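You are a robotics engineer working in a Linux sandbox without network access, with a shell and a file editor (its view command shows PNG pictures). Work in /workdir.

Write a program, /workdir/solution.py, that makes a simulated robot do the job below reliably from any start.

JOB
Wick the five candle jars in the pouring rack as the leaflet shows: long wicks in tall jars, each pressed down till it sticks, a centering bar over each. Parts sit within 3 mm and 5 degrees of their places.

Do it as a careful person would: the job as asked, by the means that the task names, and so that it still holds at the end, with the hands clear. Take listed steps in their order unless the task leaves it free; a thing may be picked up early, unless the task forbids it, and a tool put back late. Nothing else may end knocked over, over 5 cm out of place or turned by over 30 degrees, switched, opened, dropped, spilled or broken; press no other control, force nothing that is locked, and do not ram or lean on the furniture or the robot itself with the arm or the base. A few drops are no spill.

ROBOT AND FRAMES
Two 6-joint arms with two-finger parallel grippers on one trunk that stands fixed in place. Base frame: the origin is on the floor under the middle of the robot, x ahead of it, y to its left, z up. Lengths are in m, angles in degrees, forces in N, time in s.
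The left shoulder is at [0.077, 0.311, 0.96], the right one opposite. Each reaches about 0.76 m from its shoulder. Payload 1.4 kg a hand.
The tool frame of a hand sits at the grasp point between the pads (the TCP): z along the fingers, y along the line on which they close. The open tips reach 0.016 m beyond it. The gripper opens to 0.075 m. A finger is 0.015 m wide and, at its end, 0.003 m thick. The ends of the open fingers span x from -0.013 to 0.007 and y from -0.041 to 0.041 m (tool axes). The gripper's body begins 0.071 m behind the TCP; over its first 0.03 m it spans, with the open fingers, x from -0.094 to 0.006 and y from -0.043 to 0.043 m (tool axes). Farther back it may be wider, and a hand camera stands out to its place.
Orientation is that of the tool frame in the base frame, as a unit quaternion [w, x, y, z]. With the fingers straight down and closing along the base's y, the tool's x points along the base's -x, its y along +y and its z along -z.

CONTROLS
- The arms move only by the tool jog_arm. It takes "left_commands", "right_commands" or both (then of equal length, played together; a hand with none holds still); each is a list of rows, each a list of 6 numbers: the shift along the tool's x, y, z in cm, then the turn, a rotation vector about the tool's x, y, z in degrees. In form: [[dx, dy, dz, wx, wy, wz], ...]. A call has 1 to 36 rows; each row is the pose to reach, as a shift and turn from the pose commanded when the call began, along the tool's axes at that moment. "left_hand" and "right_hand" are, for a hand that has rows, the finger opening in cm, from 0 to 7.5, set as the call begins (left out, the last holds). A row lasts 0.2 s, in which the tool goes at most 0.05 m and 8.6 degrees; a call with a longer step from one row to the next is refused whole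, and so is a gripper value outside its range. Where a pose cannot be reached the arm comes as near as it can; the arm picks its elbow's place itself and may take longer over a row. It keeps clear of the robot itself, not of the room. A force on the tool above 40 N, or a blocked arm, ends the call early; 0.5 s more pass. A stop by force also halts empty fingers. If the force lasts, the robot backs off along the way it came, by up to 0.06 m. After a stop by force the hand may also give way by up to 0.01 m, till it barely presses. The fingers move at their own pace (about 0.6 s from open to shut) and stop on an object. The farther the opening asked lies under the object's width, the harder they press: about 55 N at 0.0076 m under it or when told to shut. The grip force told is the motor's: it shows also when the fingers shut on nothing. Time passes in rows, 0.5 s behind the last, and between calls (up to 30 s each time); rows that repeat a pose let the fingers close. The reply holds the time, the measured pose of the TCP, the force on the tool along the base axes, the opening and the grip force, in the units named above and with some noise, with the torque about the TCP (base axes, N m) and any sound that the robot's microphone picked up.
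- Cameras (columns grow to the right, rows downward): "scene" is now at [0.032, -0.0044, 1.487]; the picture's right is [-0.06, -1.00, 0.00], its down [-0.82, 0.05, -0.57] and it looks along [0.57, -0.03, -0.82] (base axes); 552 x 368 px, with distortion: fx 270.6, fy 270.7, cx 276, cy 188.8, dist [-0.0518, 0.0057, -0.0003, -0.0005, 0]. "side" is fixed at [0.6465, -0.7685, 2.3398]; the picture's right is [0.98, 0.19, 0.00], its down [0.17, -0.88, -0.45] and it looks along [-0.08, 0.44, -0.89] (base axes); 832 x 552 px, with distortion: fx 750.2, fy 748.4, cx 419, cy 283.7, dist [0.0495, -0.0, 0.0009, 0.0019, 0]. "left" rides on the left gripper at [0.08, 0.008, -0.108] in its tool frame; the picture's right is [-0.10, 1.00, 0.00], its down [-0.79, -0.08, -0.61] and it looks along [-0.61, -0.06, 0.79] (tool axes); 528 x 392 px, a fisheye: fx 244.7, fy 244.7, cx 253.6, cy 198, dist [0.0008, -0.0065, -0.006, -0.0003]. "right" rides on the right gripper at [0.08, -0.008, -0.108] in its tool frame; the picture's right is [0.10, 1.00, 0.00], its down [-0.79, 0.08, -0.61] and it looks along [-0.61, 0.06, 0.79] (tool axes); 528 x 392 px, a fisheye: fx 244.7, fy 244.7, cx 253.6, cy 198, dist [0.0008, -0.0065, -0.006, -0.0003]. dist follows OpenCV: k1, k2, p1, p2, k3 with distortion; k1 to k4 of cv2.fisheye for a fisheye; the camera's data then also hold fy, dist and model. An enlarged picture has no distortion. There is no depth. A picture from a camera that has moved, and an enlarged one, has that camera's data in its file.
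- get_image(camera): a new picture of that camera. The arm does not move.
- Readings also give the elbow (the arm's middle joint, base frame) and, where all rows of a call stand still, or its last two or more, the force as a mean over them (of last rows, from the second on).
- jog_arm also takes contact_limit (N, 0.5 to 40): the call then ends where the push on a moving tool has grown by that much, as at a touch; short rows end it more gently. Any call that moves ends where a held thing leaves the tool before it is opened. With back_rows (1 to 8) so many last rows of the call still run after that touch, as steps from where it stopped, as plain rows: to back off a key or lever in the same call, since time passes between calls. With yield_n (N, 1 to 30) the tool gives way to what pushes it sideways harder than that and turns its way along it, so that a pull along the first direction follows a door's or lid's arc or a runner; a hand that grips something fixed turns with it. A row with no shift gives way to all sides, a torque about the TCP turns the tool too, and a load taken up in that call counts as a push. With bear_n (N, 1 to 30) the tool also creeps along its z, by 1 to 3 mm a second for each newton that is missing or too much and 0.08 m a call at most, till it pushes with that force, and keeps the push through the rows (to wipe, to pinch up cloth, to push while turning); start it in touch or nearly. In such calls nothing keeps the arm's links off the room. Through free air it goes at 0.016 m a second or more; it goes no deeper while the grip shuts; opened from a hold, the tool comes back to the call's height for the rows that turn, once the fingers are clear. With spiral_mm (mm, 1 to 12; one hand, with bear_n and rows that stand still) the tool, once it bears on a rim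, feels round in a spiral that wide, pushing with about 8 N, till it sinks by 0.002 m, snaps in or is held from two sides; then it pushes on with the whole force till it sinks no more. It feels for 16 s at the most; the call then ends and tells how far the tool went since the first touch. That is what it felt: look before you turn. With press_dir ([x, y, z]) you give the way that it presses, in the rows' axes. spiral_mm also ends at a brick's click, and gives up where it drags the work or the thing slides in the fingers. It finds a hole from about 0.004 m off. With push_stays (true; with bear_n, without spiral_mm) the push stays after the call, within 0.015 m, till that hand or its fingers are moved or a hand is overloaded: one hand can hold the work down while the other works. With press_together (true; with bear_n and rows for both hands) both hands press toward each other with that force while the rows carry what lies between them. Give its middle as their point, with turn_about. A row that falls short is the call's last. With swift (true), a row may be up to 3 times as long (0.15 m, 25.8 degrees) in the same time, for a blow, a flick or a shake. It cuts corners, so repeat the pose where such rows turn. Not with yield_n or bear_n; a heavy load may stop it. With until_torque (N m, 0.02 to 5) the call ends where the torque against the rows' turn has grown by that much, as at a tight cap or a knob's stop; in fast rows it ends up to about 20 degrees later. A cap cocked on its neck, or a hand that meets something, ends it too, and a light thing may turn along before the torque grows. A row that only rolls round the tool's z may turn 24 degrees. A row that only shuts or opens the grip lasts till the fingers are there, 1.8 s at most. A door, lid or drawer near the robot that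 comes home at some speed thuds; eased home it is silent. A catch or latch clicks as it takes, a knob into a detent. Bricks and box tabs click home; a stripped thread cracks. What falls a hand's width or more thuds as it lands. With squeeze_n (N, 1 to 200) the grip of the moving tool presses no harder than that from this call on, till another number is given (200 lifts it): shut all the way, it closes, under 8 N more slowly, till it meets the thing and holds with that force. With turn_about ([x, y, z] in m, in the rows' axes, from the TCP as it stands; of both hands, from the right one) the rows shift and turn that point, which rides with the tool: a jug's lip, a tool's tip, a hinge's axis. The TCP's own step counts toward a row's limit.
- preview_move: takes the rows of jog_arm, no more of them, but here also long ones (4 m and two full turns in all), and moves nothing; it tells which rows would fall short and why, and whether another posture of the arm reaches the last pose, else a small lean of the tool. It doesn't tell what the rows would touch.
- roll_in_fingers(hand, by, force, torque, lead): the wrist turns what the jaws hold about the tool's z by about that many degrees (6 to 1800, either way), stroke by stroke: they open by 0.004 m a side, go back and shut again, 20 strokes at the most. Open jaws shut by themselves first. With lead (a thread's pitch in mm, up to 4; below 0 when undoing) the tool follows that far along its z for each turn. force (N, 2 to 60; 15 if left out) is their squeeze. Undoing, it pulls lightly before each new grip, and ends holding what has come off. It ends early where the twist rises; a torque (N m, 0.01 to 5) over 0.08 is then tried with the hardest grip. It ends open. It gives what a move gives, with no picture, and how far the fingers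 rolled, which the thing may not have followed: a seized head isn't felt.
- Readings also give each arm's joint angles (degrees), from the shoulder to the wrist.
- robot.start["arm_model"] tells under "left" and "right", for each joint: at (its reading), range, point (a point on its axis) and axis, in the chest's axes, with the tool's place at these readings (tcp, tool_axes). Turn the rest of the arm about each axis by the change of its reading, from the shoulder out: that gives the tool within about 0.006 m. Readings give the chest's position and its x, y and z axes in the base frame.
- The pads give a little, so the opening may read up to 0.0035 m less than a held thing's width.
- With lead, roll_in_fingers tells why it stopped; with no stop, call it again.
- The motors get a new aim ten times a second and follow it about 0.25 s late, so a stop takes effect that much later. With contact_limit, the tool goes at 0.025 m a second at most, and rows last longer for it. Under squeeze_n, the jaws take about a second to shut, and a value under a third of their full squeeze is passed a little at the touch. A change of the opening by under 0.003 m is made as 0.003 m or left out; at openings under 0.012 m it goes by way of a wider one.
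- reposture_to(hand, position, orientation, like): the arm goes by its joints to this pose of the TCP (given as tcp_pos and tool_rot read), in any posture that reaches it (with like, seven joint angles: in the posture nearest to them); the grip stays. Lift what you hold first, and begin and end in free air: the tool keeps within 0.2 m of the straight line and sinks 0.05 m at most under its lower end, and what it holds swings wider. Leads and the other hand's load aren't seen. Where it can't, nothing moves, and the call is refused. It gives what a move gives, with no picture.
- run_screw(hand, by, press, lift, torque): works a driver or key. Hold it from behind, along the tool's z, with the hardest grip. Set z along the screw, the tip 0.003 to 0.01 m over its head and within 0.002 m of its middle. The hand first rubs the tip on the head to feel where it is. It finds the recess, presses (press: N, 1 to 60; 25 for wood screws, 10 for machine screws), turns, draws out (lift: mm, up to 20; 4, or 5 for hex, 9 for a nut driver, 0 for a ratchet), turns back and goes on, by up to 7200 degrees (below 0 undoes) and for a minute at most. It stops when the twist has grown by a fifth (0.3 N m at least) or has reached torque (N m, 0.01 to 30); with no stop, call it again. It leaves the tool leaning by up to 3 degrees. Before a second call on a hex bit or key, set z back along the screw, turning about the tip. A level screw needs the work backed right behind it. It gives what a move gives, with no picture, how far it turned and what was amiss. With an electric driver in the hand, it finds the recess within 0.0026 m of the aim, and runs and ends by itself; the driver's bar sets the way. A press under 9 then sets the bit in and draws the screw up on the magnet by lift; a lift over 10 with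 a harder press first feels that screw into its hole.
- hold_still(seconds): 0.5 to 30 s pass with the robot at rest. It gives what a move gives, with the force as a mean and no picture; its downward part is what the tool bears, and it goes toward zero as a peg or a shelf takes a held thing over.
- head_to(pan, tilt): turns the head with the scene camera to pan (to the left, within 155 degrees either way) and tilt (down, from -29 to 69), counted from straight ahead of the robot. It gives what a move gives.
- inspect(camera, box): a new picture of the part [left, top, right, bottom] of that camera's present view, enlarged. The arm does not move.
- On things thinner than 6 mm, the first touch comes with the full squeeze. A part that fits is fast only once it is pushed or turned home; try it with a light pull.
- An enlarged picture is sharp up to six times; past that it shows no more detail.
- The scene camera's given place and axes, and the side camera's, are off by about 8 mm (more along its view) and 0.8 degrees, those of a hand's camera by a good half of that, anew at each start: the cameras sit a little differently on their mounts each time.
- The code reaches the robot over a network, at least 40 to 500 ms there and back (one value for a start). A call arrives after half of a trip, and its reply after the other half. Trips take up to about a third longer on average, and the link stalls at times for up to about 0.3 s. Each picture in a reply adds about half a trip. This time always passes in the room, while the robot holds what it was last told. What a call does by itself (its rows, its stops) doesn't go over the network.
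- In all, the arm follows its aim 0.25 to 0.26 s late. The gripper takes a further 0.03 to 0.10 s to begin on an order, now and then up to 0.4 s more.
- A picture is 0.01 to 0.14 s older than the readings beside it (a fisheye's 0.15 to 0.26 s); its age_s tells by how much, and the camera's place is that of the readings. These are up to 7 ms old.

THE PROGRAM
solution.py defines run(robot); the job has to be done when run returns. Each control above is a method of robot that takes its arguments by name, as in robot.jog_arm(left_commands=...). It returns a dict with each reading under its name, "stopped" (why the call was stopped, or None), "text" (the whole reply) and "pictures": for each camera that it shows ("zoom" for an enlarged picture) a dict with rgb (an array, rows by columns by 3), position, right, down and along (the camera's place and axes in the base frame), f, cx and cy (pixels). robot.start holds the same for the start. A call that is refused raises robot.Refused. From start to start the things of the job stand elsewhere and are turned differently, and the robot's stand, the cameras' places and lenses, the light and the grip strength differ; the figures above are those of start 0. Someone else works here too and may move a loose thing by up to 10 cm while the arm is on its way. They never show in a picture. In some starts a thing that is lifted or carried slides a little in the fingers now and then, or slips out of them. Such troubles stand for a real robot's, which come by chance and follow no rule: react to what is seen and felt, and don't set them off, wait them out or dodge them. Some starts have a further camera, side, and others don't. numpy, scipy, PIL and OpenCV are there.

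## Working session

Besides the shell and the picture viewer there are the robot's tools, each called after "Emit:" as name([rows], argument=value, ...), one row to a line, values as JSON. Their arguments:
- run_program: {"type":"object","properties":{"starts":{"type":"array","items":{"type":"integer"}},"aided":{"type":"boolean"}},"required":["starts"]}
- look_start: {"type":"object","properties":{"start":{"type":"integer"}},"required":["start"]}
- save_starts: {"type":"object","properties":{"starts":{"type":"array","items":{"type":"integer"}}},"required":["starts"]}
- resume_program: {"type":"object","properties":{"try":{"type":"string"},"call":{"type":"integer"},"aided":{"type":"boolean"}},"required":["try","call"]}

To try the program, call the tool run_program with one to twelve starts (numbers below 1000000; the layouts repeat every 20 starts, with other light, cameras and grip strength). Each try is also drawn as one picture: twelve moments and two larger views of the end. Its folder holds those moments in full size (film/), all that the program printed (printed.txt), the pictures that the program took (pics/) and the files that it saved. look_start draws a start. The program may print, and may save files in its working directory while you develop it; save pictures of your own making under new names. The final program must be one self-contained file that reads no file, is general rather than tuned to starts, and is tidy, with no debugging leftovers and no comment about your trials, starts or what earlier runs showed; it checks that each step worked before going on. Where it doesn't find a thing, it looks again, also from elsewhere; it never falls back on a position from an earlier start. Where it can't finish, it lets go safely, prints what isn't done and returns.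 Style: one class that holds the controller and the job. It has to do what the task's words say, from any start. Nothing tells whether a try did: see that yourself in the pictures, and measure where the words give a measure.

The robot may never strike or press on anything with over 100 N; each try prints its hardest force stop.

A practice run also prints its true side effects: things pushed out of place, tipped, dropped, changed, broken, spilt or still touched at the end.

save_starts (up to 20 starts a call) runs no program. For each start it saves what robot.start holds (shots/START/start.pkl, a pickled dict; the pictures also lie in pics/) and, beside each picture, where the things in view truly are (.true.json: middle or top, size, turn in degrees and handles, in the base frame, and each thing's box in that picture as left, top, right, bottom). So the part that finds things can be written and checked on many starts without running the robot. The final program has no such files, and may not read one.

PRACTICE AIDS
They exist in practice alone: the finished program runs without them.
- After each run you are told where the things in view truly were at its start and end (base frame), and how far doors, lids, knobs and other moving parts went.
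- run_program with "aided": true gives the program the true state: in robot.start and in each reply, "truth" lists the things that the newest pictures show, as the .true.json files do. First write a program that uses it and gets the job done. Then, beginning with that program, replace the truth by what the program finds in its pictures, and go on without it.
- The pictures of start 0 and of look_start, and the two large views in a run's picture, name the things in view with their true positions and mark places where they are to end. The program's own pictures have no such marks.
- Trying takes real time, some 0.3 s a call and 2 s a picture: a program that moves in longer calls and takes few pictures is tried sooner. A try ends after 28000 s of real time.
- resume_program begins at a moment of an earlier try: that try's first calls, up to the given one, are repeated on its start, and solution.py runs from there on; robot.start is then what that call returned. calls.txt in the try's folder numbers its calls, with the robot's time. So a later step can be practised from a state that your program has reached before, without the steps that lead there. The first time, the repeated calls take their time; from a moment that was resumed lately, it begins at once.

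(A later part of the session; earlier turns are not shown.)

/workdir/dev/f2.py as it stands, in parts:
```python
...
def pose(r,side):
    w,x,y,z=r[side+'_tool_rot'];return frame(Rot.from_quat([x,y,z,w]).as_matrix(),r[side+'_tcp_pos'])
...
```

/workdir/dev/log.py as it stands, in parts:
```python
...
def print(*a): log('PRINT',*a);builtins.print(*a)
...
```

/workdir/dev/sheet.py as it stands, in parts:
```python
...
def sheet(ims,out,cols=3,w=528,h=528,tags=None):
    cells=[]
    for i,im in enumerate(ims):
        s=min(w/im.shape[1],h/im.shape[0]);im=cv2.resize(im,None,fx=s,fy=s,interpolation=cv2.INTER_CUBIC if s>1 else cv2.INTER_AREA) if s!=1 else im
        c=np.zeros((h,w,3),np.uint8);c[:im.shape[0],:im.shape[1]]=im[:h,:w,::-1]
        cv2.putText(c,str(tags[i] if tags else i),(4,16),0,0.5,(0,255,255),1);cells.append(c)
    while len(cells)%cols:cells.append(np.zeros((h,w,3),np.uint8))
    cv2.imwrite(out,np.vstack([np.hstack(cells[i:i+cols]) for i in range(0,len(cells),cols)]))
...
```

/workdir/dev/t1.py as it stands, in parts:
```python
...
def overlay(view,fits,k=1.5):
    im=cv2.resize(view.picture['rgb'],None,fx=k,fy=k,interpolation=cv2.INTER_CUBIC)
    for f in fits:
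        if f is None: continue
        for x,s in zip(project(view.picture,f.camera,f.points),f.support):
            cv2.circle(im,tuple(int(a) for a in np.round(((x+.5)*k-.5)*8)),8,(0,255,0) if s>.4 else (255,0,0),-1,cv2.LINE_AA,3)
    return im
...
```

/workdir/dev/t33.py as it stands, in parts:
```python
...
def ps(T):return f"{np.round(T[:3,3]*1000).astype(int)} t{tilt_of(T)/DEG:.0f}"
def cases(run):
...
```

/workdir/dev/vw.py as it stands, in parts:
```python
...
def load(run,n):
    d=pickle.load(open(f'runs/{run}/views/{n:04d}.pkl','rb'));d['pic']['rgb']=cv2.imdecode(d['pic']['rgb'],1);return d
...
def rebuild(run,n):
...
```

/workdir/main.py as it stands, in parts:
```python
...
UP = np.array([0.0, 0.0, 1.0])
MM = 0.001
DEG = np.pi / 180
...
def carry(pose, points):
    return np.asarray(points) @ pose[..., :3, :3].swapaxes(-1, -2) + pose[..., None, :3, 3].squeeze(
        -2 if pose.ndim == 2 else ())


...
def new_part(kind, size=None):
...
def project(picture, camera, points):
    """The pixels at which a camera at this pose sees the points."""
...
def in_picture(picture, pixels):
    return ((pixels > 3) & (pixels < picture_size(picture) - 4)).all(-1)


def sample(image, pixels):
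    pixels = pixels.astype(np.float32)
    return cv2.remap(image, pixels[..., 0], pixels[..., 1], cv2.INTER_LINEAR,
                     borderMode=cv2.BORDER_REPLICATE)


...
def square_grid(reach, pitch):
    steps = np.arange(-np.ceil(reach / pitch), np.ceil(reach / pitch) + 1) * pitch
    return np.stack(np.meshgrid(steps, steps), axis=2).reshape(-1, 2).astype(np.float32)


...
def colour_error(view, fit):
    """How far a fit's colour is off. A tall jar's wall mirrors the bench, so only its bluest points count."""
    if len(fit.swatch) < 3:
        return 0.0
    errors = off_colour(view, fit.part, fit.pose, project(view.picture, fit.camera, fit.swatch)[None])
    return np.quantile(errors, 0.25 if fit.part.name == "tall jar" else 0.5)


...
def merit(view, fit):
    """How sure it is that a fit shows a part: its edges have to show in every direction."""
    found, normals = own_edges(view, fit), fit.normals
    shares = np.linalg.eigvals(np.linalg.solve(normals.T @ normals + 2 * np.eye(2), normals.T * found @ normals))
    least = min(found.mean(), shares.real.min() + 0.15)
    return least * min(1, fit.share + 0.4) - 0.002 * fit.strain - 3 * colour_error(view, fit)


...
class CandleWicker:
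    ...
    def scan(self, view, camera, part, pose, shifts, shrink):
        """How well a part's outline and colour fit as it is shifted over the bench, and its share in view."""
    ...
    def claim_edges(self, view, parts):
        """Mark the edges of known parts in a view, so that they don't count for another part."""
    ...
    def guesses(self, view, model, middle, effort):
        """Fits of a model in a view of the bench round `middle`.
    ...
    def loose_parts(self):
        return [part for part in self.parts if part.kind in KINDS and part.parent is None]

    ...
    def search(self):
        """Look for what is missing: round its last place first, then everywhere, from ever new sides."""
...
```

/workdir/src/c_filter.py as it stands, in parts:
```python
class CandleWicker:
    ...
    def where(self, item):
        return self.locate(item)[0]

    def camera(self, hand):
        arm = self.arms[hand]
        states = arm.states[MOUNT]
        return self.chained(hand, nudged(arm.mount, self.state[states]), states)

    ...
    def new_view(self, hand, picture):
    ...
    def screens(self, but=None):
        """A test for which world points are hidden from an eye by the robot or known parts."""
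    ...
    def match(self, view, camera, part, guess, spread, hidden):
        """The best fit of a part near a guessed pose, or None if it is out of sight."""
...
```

```bash
cd /workdir; export OMP_NUM_THREADS=1; cat > dev/t39.py <<'EOF'
from t33 import *
run='021_start1048';cs,first=cases(run);wt,_,_=rebuild(run,first);p0=min(wt.loose_parts(),key=lambda p:np.linalg.norm(wt.where(p)[:2,3]-[.606,.414]));T=wt.where(p0);p=new_part('jar','short');ims=[]
for n,eff,closes in cs:
    d=load(run,n)
    if np.abs(d['note'][:2]-T[:2,3]).max()>.2:continue
    w,v,d=rebuild(run,n);cam=w.camera(v.hand)[0];w.claim_edges(v,w.parts)
    ft=w.match(v,cam,p,T,np.diag([2*MM]*3+[.7*DEG]*3)**2,w.screens())
    if ft is None:print(n,'out of view');continue
    print(n,'eff',eff,d['note'],f'true: q{ft.quality:.2f} m{merit(v,ft):.2f} v{ft.share:.2f} col{colour_error(v,ft):.2f} f{v.picture["f"]:.0f} scan',w.scan(v,cam,p,ft.pose,square_grid(.001,.001),3)[0].max().round(2),'warmth',np.median(sample(v.warmth,project(v.picture,cam,ft.swatch)[None])).round(2),closes)
    fits=w.guesses(v,p,d['note'],eff);fits.sort(key=lambda f:-merit(v,f));near=[f for f in fits if np.linalg.norm(f.pose[:3,3]-T[:3,3])<.05]
    for f in near[:3]:print(f'    q{f.quality:.2f} s{f.strain:.0f} m{merit(v,f):.2f} col{colour_error(v,f):.2f} {ps(f.pose)}')
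    for c in closes:
        pic=load(run,c)['pic']
        if in_picture(pic,project(pic,cam,carry(T,p.skin))).mean()>.8:
            cv=w.new_view(v.hand,pic);w.claim_edges(cv,w.parts);f=w.match(cv,cam,p,T,np.diag([2*MM]*3+[.7*DEG]*3)**2,w.screens());print('   close',c,f and f'q{f.quality:.2f} m{merit(cv,f):.2f} col{colour_error(cv,f):.2f}')
    im=overlay(v,near[:1],3);c=(project(v.picture,cam,carry(T,UP*.03))*3).astype(int);im=np.pad(im,((200,200),(200,200),(0,0)));ims.append(im[c[1]:c[1]+400,c[0]:c[0]+400].copy())
sheet([i for i in ims if i.size],'v/d.png',5,380,380)
EOF
python dev/t39.py
```

```text
41 eff 0 [0.41 0.24 0.75] true: q0.66 m0.59 v1.00 col0.00 f350 scan 0.4 warmth 0.25 [42, 43]
    q0.27 s7 m0.26 col0.00 [563 391 751] t0
44 eff 0 [0.64 0.24 0.75] true: q0.66 m0.64 v1.00 col0.00 f334 scan 0.52 warmth 0.25 [45, 46, 47]
    q0.39 s34 m0.32 col0.00 [592 412 753] t0
48 eff 0 [0.64 0.46 0.75] true: q0.74 m0.74 v1.00 col0.00 f330 scan 0.59 warmth 0.27 [49, 50, 51, 52]
    q0.41 s6 m0.39 col0.00 [598 418 752] t0
    q0.36 s8 m0.34 col0.00 [565 424 751] t1
    q0.31 s1 m0.29 col0.00 [641 422 751] t1
   close 52 q0.78 m0.78 col0.00
53 eff 0 [0.41 0.46 0.75] true: q0.71 m0.64 v1.00 col0.00 f346 scan 0.48 warmth 0.25 [54, 55, 56, 57]
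    q0.44 s33 m0.37 col0.00 [586 425 754] t1
   close 57 q0.83 m0.83 col0.00
74 eff 0 [0.41 0.24 0.75] true: q0.84 m0.72 v0.46 col0.00 f264 scan 0.72 warmth 0.24 [75, 76, 77]
78 eff 0 [0.64 0.24 0.75] true: q0.76 m0.75 v1.00 col0.00 f278 scan 0.74 warmth 0.26 [79]
80 eff 0 [0.64 0.46 0.75] true: q0.64 m0.64 v1.00 col0.00 f274 scan 0.6 warmth 0.27 [81, 82]
    q0.38 s11 m0.36 col0.00 [600 415 749] t0
    q0.29 s3 m0.28 col0.00 [579 397 750] t1
    q0.28 s1 m0.25 col0.00 [629 449 750] t1
   close 82 q0.76 m0.76 col0.00
83 eff 0 [0.41 0.46 0.75] true: q0.60 m0.60 v1.00 col0.00 f252 scan 0.5 warmth 0.26 [84, 85]
    q0.24 s36 m0.17 col0.00 [588 400 754] t0
121 eff 1 [0.41 0.24 0.75] true: q0.60 m0.51 v1.00 col0.00 f271 scan 0.24 warmth 0.26 [122, 123, 124]
    q0.51 s30 m0.45 col0.00 [608 384 777] t91
    q0.27 s4 m0.26 col0.00 [579 389 751] t0
   close 124 q0.72 m0.71 col0.00
125 eff 1 [0.64 0.24 0.75] true: q0.64 m0.59 v1.00 col0.00 f341 scan 0.47 warmth 0.25 [126, 127]
    q0.39 s38 m0.32 col0.00 [593 408 754] t1
    q0.36 s25 m0.31 col0.00 [607 391 777] t91
128 eff 1 [0.64 0.46 0.75] true: q0.66 m0.66 v1.00 col0.00 f345 scan 0.59 warmth 0.26 [129, 130]
    q0.55 s42 m0.46 col0.00 [580 403 773] t90
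    q0.45 s4 m0.44 col0.00 [597 417 750] t0
    q0.34 s7 m0.31 col0.00 [639 441 750] t1
   close 129 q0.75 m0.75 col0.00
   close 130 q0.76 m0.76 col0.00
131 eff 1 [0.41 0.46 0.75] true: q0.60 m0.43 v1.00 col0.00 f272 scan 0.34 warmth 0.25 [132, 133]
    q0.25 s4 m0.24 col0.00 [570 399 749] t1
151 eff 1 [0.41 0.24 0.75] true: q0.61 m0.43 v0.91 col0.00 f344 scan 0.3 warmth 0.23 [152]
   close 152 q0.65 m0.64 col0.00
153 eff 1 [0.64 0.24 0.75] true: q0.82 m0.82 v0.69 col0.00 f354 scan 0.7 warmth 0.23 [154, 155]
156 eff 1 [0.64 0.46 0.75] true: q0.70 m0.70 v1.00 col0.00 f342 scan 0.68 warmth 0.27 [157, 158, 159]
    q0.50 s26 m0.45 col0.00 [576 412 773] t90
    q0.40 s2 m0.40 col0.00 [596 420 751] t0
    q0.31 s9 m0.30 col0.00 [567 416 751] t1
   close 157 q0.75 m0.75 col0.00
   close 158 q0.79 m0.79 col0.00
160 eff 1 [0.41 0.46 0.75] true: q0.72 m0.60 v0.78 col0.00 f276 scan 0.3 warmth 0.21 [161]
    q0.42 s26 m0.30 col0.00 [584 435 754] t1
179 eff 2 [0.41 0.24 0.75] true: q0.77 m0.63 v1.00 col0.00 f334 scan 0.46 warmth 0.24 [180, 181]
   close 181 q0.89 m0.87 col0.00
182 eff 2 [0.64 0.24 0.75] true: q0.72 m0.71 v1.00 col0.00 f332 scan 0.57 warmth 0.25 [183, 184, 185]
    q0.78 s20 m0.74 col0.00 [612 417 735] t17
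    q0.77 s23 m0.72 col0.00 [612 417 735] t17
    q0.74 s30 m0.68 col0.00 [615 430 780] t168
   close 183 q0.79 m0.79 col0.00
```

```bash
cd /workdir; export OMP_NUM_THREADS=1; python - <<'EOF'
import glob,re
from collections import defaultdict
R=defaultdict(list)
for r in sorted(glob.glob('runs/01[6-9]_*')+glob.glob('runs/02*_*')):
    t=open(r+'/out.txt').read()
    a=re.search(r'^rack \((\S+) (\S+) ',t,re.M);b=re.search(r'^board \((\S+) (\S+) \S+ t\S+ y(\S+)',t,re.M)
    if a and b:R[int(r.split('start')[1])%20].append(f"{r[5:8]}/{r.split('start')[1]}:({float(b[1])-float(a[1]):.0f},{float(b[2])-float(a[2]):.0f},{b[3]})x{t.count('FIND_BOARD')}")
for k in sorted(R):print(k,*R[k])
EOF
grep -A14 FIND_BOARD runs/021_start1048/out.txt | grep -E 'view|look_over|->'
```

```text
0 017/20:(-67,40,-0.5)x1 019/400:(-70,38,-0.5)x1
1 016/1:(-56,-2,-1.0)x1 017/41:(-58,2,-0.5)x1 018/101:(-59,0,-1.0)x1 019/561:(-62,2,0.0)x1 020/861:(-58,-0,-1.5)x1
2 016/2:(-65,2,1.5)x1 018/122:(-65,3,1.0)x1 020/642:(-64,1,0.5)x1 021/1062:(-59,3,0.5)x1 021/642:(-61,1,0.0)x1
3 016/3:(-99,31,0.5)x1 018/143:(-98,29,0.5)x1 020/663:(-99,28,0.5)x1 021/943:(-97,31,0.5)x1
4 017/64:(-62,-4,1.5)x1 018/164:(-62,-0,1.5)x1 020/684:(-64,-7,1.5)x1 021/964:(-59,-0,1.0)x1
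5 016/5:(-61,-0,-0.5)x1 017/25:(-60,-3,-0.5)x1 018/185:(-63,-0,0.0)x1 020/705:(-61,1,0.0)x1 021/905:(-63,1,0.5)x1
6 016/6:(-121,-3,0.0)x1 018/206:(-118,-5,0.5)x1 020/726:(-120,-6,0.0)x1
7 016/7:(-87,29,0.5)x1 017/27:(-88,33,1.0)x1 018/227:(-90,31,0.5)x1 019/587:(-88,31,0.5)x1 020/827:(-89,31,1.0)x1
8 016/8:(-60,-3,0.0)x1 018/248:(-60,-9,-0.5)x1 019/608:(-62,-5,0.0)x1 020/848:(-60,-3,-0.5)x1 021/1048:(-58,112,0.5)x1
9 016/9:(-60,-1,0.0)x1 018/269:(-58,-2,0.5)x1 019/629:(-60,-1,0.5)x1
10 016/10:(-58,1,-0.5)x1 017/50:(-58,-3,-0.5)x1 018/290:(-58,-1,-0.5)x1 020/750:(-60,4,0.5)x1 021/1010:(-58,0,-1.0)x1
11 019/411:(-104,-1,0.5)x1 021/971:(-106,-5,0.5)x1
12 017/92:(-120,38,0.0)x1 019/432:(-120,37,0.0)x1 020/812:(-120,37,0.0)x1
13 016/13:(-58,-4,0.5)x1 017/33:(-58,-2,0.0)x1 019/453:(-59,-1,0.0)x1 021/1033:(-58,-0,0.5)x1
14 016/14:(-81,19,-1.0)x1 019/474:(-73,20,-0.5)x1 021/994:(-76,19,-0.5)x1
15 016/15:(-57,3,-0.5)x1 019/495:(-61,5,0.5)x1
16 017/76:(-60,-4,0.5)x1 018/316:(-60,4,0.5)x1 020/776:(-58,7,0.0)x1 021/936:(-58,2,0.0)x1
17 017/17:(-57,-8,0.0)x1 019/517:(-59,-13,0.0)x1
18 017/18:(-60,-7,1.0)x1 019/538:(-61,-6,1.0)x1 021/918:(-61,-9,1.0)x1
19 017/19:(-89,15,-0.5)x1 018/339:(-91,19,0.5)x1 020/799:(-89,13,0.0)x1
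    view 19 left f244 grain 0.054 call 39
  look_over left (528.2 255.3 750.0) 
    view 20 right f240 grain 0.032 call 41
  look_over right (528.2 -224.7 750.0) 
  -> find_board True (528.2 127.3 750.0) t0.0 y0.5
    view 21 right f356 grain 0.024 call 43
  look_over right (416.1 -203.7 750.0) 
```

```bash
cd /workdir && ls && wc -l src/*.py && grep -n "def " src/f_find.py
```

```text
dev
main.py
pics
runs
shots
solution.py
src
src_020
start0
v
   563 src/a_head.py
   167 src/b_vision.py
   317 src/c_filter.py
   115 src/d_track.py
   244 src/e_move.py
   357 src/f_find.py
   178 src/g_plan.py
   287 src/h_handle.py
   142 src/i_job.py
  2370 total
4:    def look_over(self, hand, middle, half, distances):
30:    def along_wicks(self, eyes, middle):
36:    def hands_for(self, point):
40:    def scan(self, view, camera, part, pose, shifts, shrink):
52:    def likely_poses(self, view, part, poses, shifts, shrink, count, allowed=lambda spots: 1):
70:    def spot_rack(self, hand, middle):
80:        def best_fit(guesses):
101:    def find_rack(self):
108:    def study_rack(self, hand, count):
127:    def find_board(self):
147:    def edge_gap(self, points):
151:    def claim_edges(self, view, parts):
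161:    def fit_guess(self, view, model, pose, propped):
175:    def guesses(self, view, model, middle, effort):
185:        def allowed(spots):
198:    def find_parts(self, view, models, middle, effort):
223:    def enter(self, hand, fit, belief):
237:    def verify(self, part):
258:    def check_way_up(self, part):
269:    def verify_finds(self):
274:    def forget(self, part):
277:    def lose(self, part):
282:    def loose_parts(self):
285:    def shortage(self):
290:    def lacking(self):
294:    def tiles(self):
299:    def search_patch(self, middle, models, effort):
315:    def search(self):
330:    def confirm(self, parts, times):
344:    def survey(self):
```

```bash
cd /workdir && cat src/f_find.py
```

```text
    # ------------------------------------------------------------ finding

    def look_over(self, hand, middle, half, distances):
        """A picture of a patch of the bench, from a side from which it wasn't seen before."""
        arm = self.arms[hand]
        patch = middle + np.array(list(itertools.product(*[np.linspace(-h, h, 5) for h in half], (0, 0.07))))
        tools = self.vantages(hand, middle + UP * 0.02, distances, (0, 10, 20, 30), height=0.15)
        if not len(tools):
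            return None
        cameras, tips = tools @ arm.mount, project(arm.lens, arm.mount, np.zeros(3))
        pixels = np.array([project(arm.lens, camera, patch) for camera in cameras])
        shown = (np.abs(pixels - [arm.lens["cx"], arm.lens["cy"]]) < LENS_FIELD).all(2) & (pixels[..., 1] < tips[1])
        shown &= ~hidden_by_stand(cameras[:, None, :3, 3], patch)
        sights = middle - cameras[:, :3, 3]
        distance, sights, novelty = np.linalg.norm(sights, axis=1), unit(sights), 0.7
        for spot, sight in self.looked_at:
            if np.linalg.norm(spot - middle) < 0.06:
                novelty = np.minimum(novelty, np.linalg.norm(sights - sight, axis=1))
        joints = self.joints_for(hand, np.r_[tools, self.where(hand)[None]])[0]
        scores = (4 * shown.mean(1) + 3 * novelty - 2 * distance - np.abs(np.arccos(-sights[:, 2]) - 28 * DEG)
                  - 0.1 * np.abs(joints[:-1] - joints[-1]).max(1) - self.along_wicks(cameras[:, :2, 3], middle[:2]))
        best = self.travel_to_best(hand, tools, scores)
        if best is None:
            return None
        self.looked_at.append((middle, sights[best]))
        self.set_opening(hand, 0.075)
        return self.look(hand, patch)

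    def along_wicks(self, eyes, middle):
        """Which eyes are in line with two loose wicks near a spot, so that these cover one another."""
        spots = [self.where(part)[:2, 3] for part in self.loose_parts() if part.kind == "wick"]
        pairs = itertools.combinations([spot for spot in spots if np.linalg.norm(spot - middle) < 0.25], 2)
        return np.any([np.abs((eyes - a) @ unit((b - a)[::-1] * [1, -1])) < 0.06 for a, b in pairs], axis=0)

    def hands_for(self, point):
        """Both hands, the nearer one first."""
        return HANDS if point[1] > 0 else HANDS[::-1]

    def scan(self, view, camera, part, pose, shifts, shrink):
        """How well a part's outline and colour fit as it is shifted over the bench, and its share in view."""
        seen = self.seen_edges(view, camera, part, pose, None)
        if len(seen.points) < 15:
            return np.zeros(len(shifts)), 0
        every, swatch = 1 + len(seen.points) // (60 if part.grips else 150), swatch_of(part, pose)
        points, count = np.vstack([swatch, seen.points[::every]]), len(swatch)
        moves = self.pixel_slopes(view, camera, pose, points)[:, :, :2].astype(np.float32)
        pixels = project(view.picture, camera, points)[:, None].astype(np.float32) + shifts @ moves.swapaxes(1, 2)
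        colour = 0.3 + 0.7 * (off_colour(view, part, pose, pixels[:count]) == 0).mean(0)
        return colour * outline_scores(view, pixels[count:], seen.normals[::every], shrink), seen.share

    def likely_poses(self, view, part, poses, shifts, shrink, count, allowed=lambda spots: 1):
        """The best-fitting of the given poses, each shifted over the bench; none close to a better one."""
        camera, found, chosen = self.camera(view.hand)[0], [], []
        for pose in poses:
            scores, share = self.scan(view, camera, part, pose, shifts, shrink)
            middles = carry(pose, UP * part.height / 2) + np.pad(shifts, ((0, 0), (0, 1)))
            scores *= min(1, share + 0.3) * allowed(middles)
            for _ in range(3):
                best = scores.argmax()
                found.append((scores[best], middles[best], shifted(pose, [*shifts[best], 0])))
                scores[np.abs(shifts - shifts[best]).max(1) < 0.02] = 0
        for score, middle, pose in sorted(found, key=lambda option: -option[0]):
            if score > 0.12 and all(np.linalg.norm(middle - other) > 0.015 for other, _ in chosen):
                chosen.append((middle, pose))
                if len(chosen) == count:
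                    break
        return [pose for _, pose in chosen]

    def spot_rack(self, hand, middle):
        """Look for the rack round a point of the bench and enter it. Tells whether it was found."""
        view = self.look_over(hand, middle, (0.16, 0.32), (0.42, 0.46, 0.5))
        if view is None:
            return False
        rack, camera = self.rack or new_part("rack"), self.camera(hand)[0]
        poses = [level_frame(middle + [*shift, height], yaw * DEG) for shift in square_grid(0.12, 0.12)
                 for height in (-0.02, 0, 0.02) for yaw in range(0, 180, 3)]
        spread = np.diag(np.repeat([0.012, 2.5 * DEG], 3) ** 2)

        def best_fit(guesses):
            fits = [self.match(view, camera, rack, pose, spread, self.screens(but=rack)) for pose in guesses]
            return max(filter(None, fits), key=lambda fit: fit.quality * min(1, fit.share + 0.3), default=None)

        shrink = int(np.clip(view.picture["f"] / 60, 2, 4))
        fit = best_fit(self.likely_poses(view, rack, poses, square_grid(0.06, 0.005), shrink, 5))
        if fit is not None:     # the rings all look alike: try it shifted by whole rings as well
            fit = best_fit(fit.pose @ frame(ring_seat(index)) for index in range(5))
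        if fit is not None:
            view = self.look(hand, carry(fit.pose, rack.skin))
            fit = best_fit(fit.pose @ frame(UP * height) for height in (-0.01, 0, 0.01))
        if fit is None or fit.quality < FAIR_FIT - 0.03 * sum(map(bool, self.stations)):
            return False
        if self.rack is not None and fit.pose[:3, 0] @ self.where(rack)[:3, 0] < 0:
            fit.pose = fit.pose @ level_frame((0, 0, 0), np.pi)
        self.add_part(rack, level_frame([*fit.pose[:2, 3], BOARD], yaw_of(fit.pose)),
                      [0.05, 0.05, 0.2 * MM, 0.1 * DEG, 0.1 * DEG, 0.2])
        self.absorb(hand, rack, fit)
        self.rack = rack
        return True

    def find_rack(self):
        """Look for the rack where it was last, or else straight ahead, and to both sides of that."""
        middle = np.array([0.52, 0, BOARD]) if self.rack is None else self.where(self.rack)[:3, 3]
        tries = itertools.product((0, -0.1, 0.1), HANDS[::-1])
        if not any(self.spot_rack(hand, middle + [-0.4 * abs(aside), aside, 0]) for aside, hand in tries):
            raise RuntimeError("the rack was not found")

    def study_rack(self, hand, count):
        """Look at the rack from widely differing postures, to learn the arm's errors."""
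        arm, visited, missed = self.arms[hand], [], 0
        for number in range(count):
            seats = sorted(carry(self.where(self.rack), [ring_seat(index) for index in range(5)]),
                           key=lambda seat: np.linalg.norm(seat - arm.points[0]))
            tools = self.vantages(hand, seats[1 + number % 2], (0.3, 0.36), (-10, 5, 20, 35), height=0.17)
            joints = self.joints_for(hand, tools)[0] * [2, 1, 1, 1.5, 2, 0.6]
            if visited:
                scores = np.min([np.linalg.norm(joints - old, axis=1) for old in visited], axis=0)
            else:
                scores = -np.abs(joints[:, 4:]).sum(1) - tools[:, 2, 2]
            best = self.travel_to_best(hand, tools, scores)
            if best is not None:
                visited.append(joints[best])
                missed = 0 if self.observe(hand, [self.rack])[0] else missed + 1
                if missed > 1:
                    self.find_rack()

    def find_board(self):
        """Find the board under the rack, from its edges in the pictures of both hands."""
        board, views = self.board or new_part("board"), []
        middle = np.array([*self.where(self.rack)[:2, 3], BOARD]) - [0.06, 0, 0]
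        for hand, side in (("left", 1), ("right", -1)):
            view = self.look_over(hand, middle + [0, side * 0.24, 0], (0.22, 0.22), (0.42, 0.46, 0.5))
            if view is not None:
                views.append((view, self.camera(hand)[0]))
        shifts, best = square_grid(0.02, 0.002), (0.35, None)
        for shift, yaw in itertools.product(square_grid(0.12, 0.04), np.arange(-3, 3.1, 0.5) * DEG):
            pose = level_frame(middle + [*shift, 0], yaw)
            scores = sum(np.multiply(*self.scan(view, camera, board, pose, shifts, 2)) for view, camera in views)
            best = max(best, (np.max(scores), shifted(pose, [*shifts[np.argmax(scores)], 0])),
                       key=lambda option: option[0])
        if best[1] is None:
            return False
        self.add_part(board, best[1], [2 * MM, 2 * MM, 0.1 * MM, 0.05 * DEG, 0.05 * DEG, 0.5 * DEG])
        self.board = board
        return True

    def edge_gap(self, points):
        """How far points lie inside the board's edge (below 0: outside)."""
        return (BOARD_HALF - np.abs(carry(inverse(self.where(self.board)), points)[..., :2])).min(-1)

    def claim_edges(self, view, parts):
        """Mark the edges of known parts in a view, so that they don't count for another part."""
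        camera = self.camera(view.hand)[0]
        for part in parts:
            seen = self.seen_edges(view, camera, part, self.where(part), self.screens(but=part))
            along = seen.normals[:, ::-1] * [1, -1] * view.picture["f"] / 100
            ends = np.stack([seen.pixels - along, seen.pixels + along], axis=1)
            cv2.polylines(view.free, list(np.round(ends).astype(np.int32)), False, 0, 3)
        view.maps = {}

    def fit_guess(self, view, model, pose, propped):
        """Fit a part near a guessed pose. Unless `propped`, it lies flat or on the board's edge."""
        camera, middle = self.camera(view.hand)[0], carry(pose, UP * model.height / 2)
        gap, sight = self.edge_gap(middle), unit(middle - camera[:3, 3])
        askew, flat = 8 * DEG < tilt_of(pose) < 60 * DEG, abs(gap) > 0.04 and not propped
        if flat and askew:
            return None
        foot = TABLE if gap < -0.01 or (askew and gap < 0.04) else BOARD - 0.004 * (gap < 0.01)
        pose = shifted(pose, sight / sight[2] * (foot + 0.012 * propped - carry(pose, model.skin)[:, 2].min()))
        spread = np.diag([2.5 * MM, 2.5 * MM, 1.2 * MM, 0.7 * DEG, 0.7 * DEG, 4 * DEG] if flat else
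                         [4 * MM] * 3 + [6 * DEG] * 3) ** 2
        spread[:3, :3] += propped * np.outer(sight, sight) * 0.02 ** 2
        return self.match(view, camera, model, pose, spread, self.screens())

    def guesses(self, view, model, middle, effort):
        """Fits of a model in a view of the bench round `middle`.

        From an effort of 1 on it may have fallen over, from 2 on it may lie on other things.
        """
        thin = model.kind == "wick"
        margin = 0.04 * effort if thin else 0.1 + 0.06 * effort
        back = self.where(self.board)[0, 3] + BOARD_HALF[0] + 0.06 * (not thin) + 0.02 * effort
        front = STAND_FRONT + (0.035 if thin else 0.015)

        def allowed(spots):
            return (self.edge_gap(spots) > -margin) & (spots[:, 0] > front) & (spots[:, 0] < back)

        fits = []
        for roll, yaws in attitudes(model.kind, effort > 0):
            poses = [resting(model, turn(UP * yaw * DEG) @ turn([roll * DEG, 0, 0]), middle + [*shift, 0])
                     for yaw in yaws for shift in square_grid(0.11, 0.11)]
            shrink = {"jar": 3, "bar": 2, "wick": 2 if roll else 1}[model.kind]
            shifts = square_grid(0.055, (1 + shrink) * 0.6 * MM)
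            fits += [self.fit_guess(view, model, pose, effort > 1)
                     for pose in self.likely_poses(view, model, poses, shifts, shrink, 4 if roll else 7, allowed)]
        return list(filter(None, fits))

    def find_parts(self, view, models, middle, effort):
        """Enter the new parts that a view shows, each after a closer look."""
        hand, camera = view.hand, self.camera(view.hand)[0]
        self.claim_edges(view, self.parts)
        fits = sum((self.guesses(view, model, middle, effort) for model in models), [])
        for _ in range(12):
            fits = sorted((fit for fit in fits if merit(view, fit) > (0.34 if fit.part.kind == "jar" else 0.42)),
                          key=lambda fit: -merit(view, fit))
            if not fits:
                break
            sights = unit(np.array([carry(fit.pose, fit.part.swatch).mean(0) for fit in fits]) - camera[:3, 3])
            same = np.linalg.norm(sights - sights[0], axis=1) < 3 * DEG
            rivals = [(fit, model) for fit in list(itertools.compress(fits, same))[:6]
                      for model in (self.models["wick"] if fit.part.kind == "wick" else [fit.part])]
            fits = list(itertools.compress(fits, ~same))
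            close = self.look(hand, np.vstack([carry(fit.pose, model.skin) for fit, model in rivals]))
            self.claim_edges(close, self.parts)
            closer = [self.refine(close, self.camera(hand)[0], model, fit.pose, fit.expected, fit.spread, 7,
                                  self.screens()) for fit, model in rivals]
            closer += [self.fit_guess(close, model, fit.pose, False) for fit, model in rivals if model.kind == "jar"]
            best = max((fit for fit in closer if fit and merit(close, fit) > 0.45),
                       key=lambda fit: evidence(close, fit), default=None)
            if best is not None and merit(close, best) > 0.52:
                self.claim_edges(view, [self.enter(hand, best, merit(close, best))])

    def enter(self, hand, fit, belief):
        """Enter a newly found part."""
        part = copy.copy(fit.part)
        part.sure = belief > SURE_FIT - 0.05 and tilt_of(fit.pose) < 30 * DEG
        if not part.sure:
            self.looked_at.append((fit.pose[:3, 3], unit(fit.pose[:3, 3] - fit.camera[:3, 3])))
        self.add_part(part, fit.pose, 2 * np.sqrt(np.diag(fit.spread)))
        self.absorb(hand, part, fit)
        self.rest_on_bench(part)
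        if part.round:          # its spin is free: set it so that its y axis is level
            level = inverse(part.pose)[:2, 2]
            part.pose = part.pose @ level_frame((0, 0, 0), np.arctan2(level[1], level[0]))
        return part

    def verify(self, part):
        """Look at a doubtful find from other sides. Forget it if it isn't there, or no hand gets near it."""
        middle, doubts, near = np.array([*self.where(part)[:2, 3], BOARD]), 0, False
        part.sure = True
        for hand in self.hands_for(middle) * 2:
            view = self.look_over(hand, middle, (0.06, 0.06), (0.3, 0.36))
            fit = view and self.fit_known(view, part, slack=np.diag(np.repeat(NUDGE, 3)))
            near = near or view is not None
            if fit and fit.share > 0.6:
                self.claim_edges(view, [other for other in self.parts if other is not part])
                if merit(view, fit) > FAIR_FIT and self.track(view, part):
                    self.reconsider(self.close_up(hand, part), part)
                    self.check_way_up(part)
                    self.rest_on_bench(part)
                    return
                doubts += 1 + (merit(view, fit) < 0.35)
                if doubts > 1:
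                    break
        if doubts > 1 or not near:
            self.forget(part)

    def check_way_up(self, part):
        """If a part is a standing jar, look from above whether its open end is up."""
        middle = carry(self.where(part), UP * part.height / 2)
        if part.kind == "jar" and abs(self.where(part)[2, 2]) > np.cos(30 * DEG):
            for hand in self.hands_for(middle):
                tools = self.vantages(hand, middle, (0.22, 0.28), range(-38, 11, 8), height=0.11)
                joints = self.joints_for(hand, np.r_[tools, self.where(hand)[None]])[0]
                if self.travel_to_best(hand, tools, -np.abs(joints[:-1] - joints[-1]).max(1)) is not None:
                    self.reconsider(self.close_up(hand, part), part)
                    return

    def verify_finds(self):
        for part in self.loose_parts():
            if not part.sure:
                self.verify(part)

    def forget(self, part):
        self.parts = [known for known in self.parts if known is not part]

    def lose(self, part):
        """Forget a part that is not where it was, and note where to look for it."""
        self.leads.append(np.array([*self.where(part)[:2, 3], BOARD]))
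        self.forget(part)

    def loose_parts(self):
        return [part for part in self.parts if part.kind in KINDS and part.parent is None]

    def shortage(self):
        """How many parts of each name the job takes that are neither known nor given up."""
        needed = Counter(name_of(kind, size) for kind in KINDS for size in LEAFLET_ORDER)
        return needed - Counter(part.name for part in self.parts) - self.given_up

    def lacking(self):
        """The models of the parts that have to be looked for."""
        return [model for kind in KINDS for model in self.models[kind] if self.shortage()[model.name]]

    def tiles(self):
        """The middles of patches that cover the board and its surroundings, right side first."""
        spots = [(-1, -3), (1, -3), (1, -1), (-1, -1), (-1, 1), (1, 1), (1, 3), (-1, 3)]
        return list(carry(self.where(self.board), [(0.115 * x, 0.11 * y, 0) for x, y in spots]))

    def search_patch(self, middle, models, effort):
        """Check on the known parts in a patch of the bench, and enter new ones."""
        views = (self.look_over(hand, middle, (0.15, 0.15), (0.36, 0.42)) for hand in self.hands_for(middle))
        view = next(filter(None, views), None)
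        if view is None:
            return
        self.track(view, self.rack, ())
        for part in self.loose_parts():
            inside = np.linalg.norm(self.where(part)[:3, 3] - middle) < 0.22
            found = self.track(view, part, ()) if inside else None
            if found is False and self.observe(view.hand, [part])[0] is False:
                self.lose(part)
            elif found and effort and part.kind == "wick" and any(model.kind == "wick" for model in models):
                self.reconsider(self.close_up(view.hand, part), part)
        self.find_parts(view, models, middle, effort)

    def search(self):
        """Look for what is missing: round its last place first, then everywhere, from ever new sides."""
        self.verify_finds()
        for effort in (1, 1, 2) if self.leads else (0, 1, 1, 2):
            places = self.leads[-3:] + sorted(self.tiles(), key=lambda tile: min(
                (np.linalg.norm(tile - lead) for lead in self.leads), default=0))
            for middle in places:
                if self.lacking():
                    self.search_patch(middle, self.lacking(), effort)
                    self.verify_finds()
        for model in self.lacking():
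            print(f"a {model.name} was not found")
        self.given_up += self.shortage()
        self.leads = []

    def confirm(self, parts, times):
        """Look at some parts from new sides; tell for each whether it is there.

        It goes on till each has been found that many times, four looks at the most.
        """
        middle, votes = self.where(parts[-1])[:3, 3], np.zeros(len(parts))
        for hand in self.hands_for(middle) * 2:
            view = self.look_over(hand, middle, (0.045, 0.045), (0.3, 0.36))
            if view is not None:
                votes += [{True: 1, None: 0, False: -0.6}[self.track(view, part)] for part in parts]
            if votes.min() >= times:
                break
        return votes > 0

    def survey(self):
        """Find the rack, learn the arms' errors on it, and find the board and the parts."""
        for hand in HANDS:
            if not self.calibrate_camera(hand):
                self.park(hand)
                self.calibrate_camera(hand)
        self.park("left")
        self.find_rack()
        for hand in HANDS[::-1]:
            self.study_rack(hand, 6)
        if not any(self.find_board() for _ in range(3)):
            raise RuntimeError("the board was not found")
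        for middle in self.tiles():
            self.search_patch(middle, sum(self.models.values(), []), 0)
```

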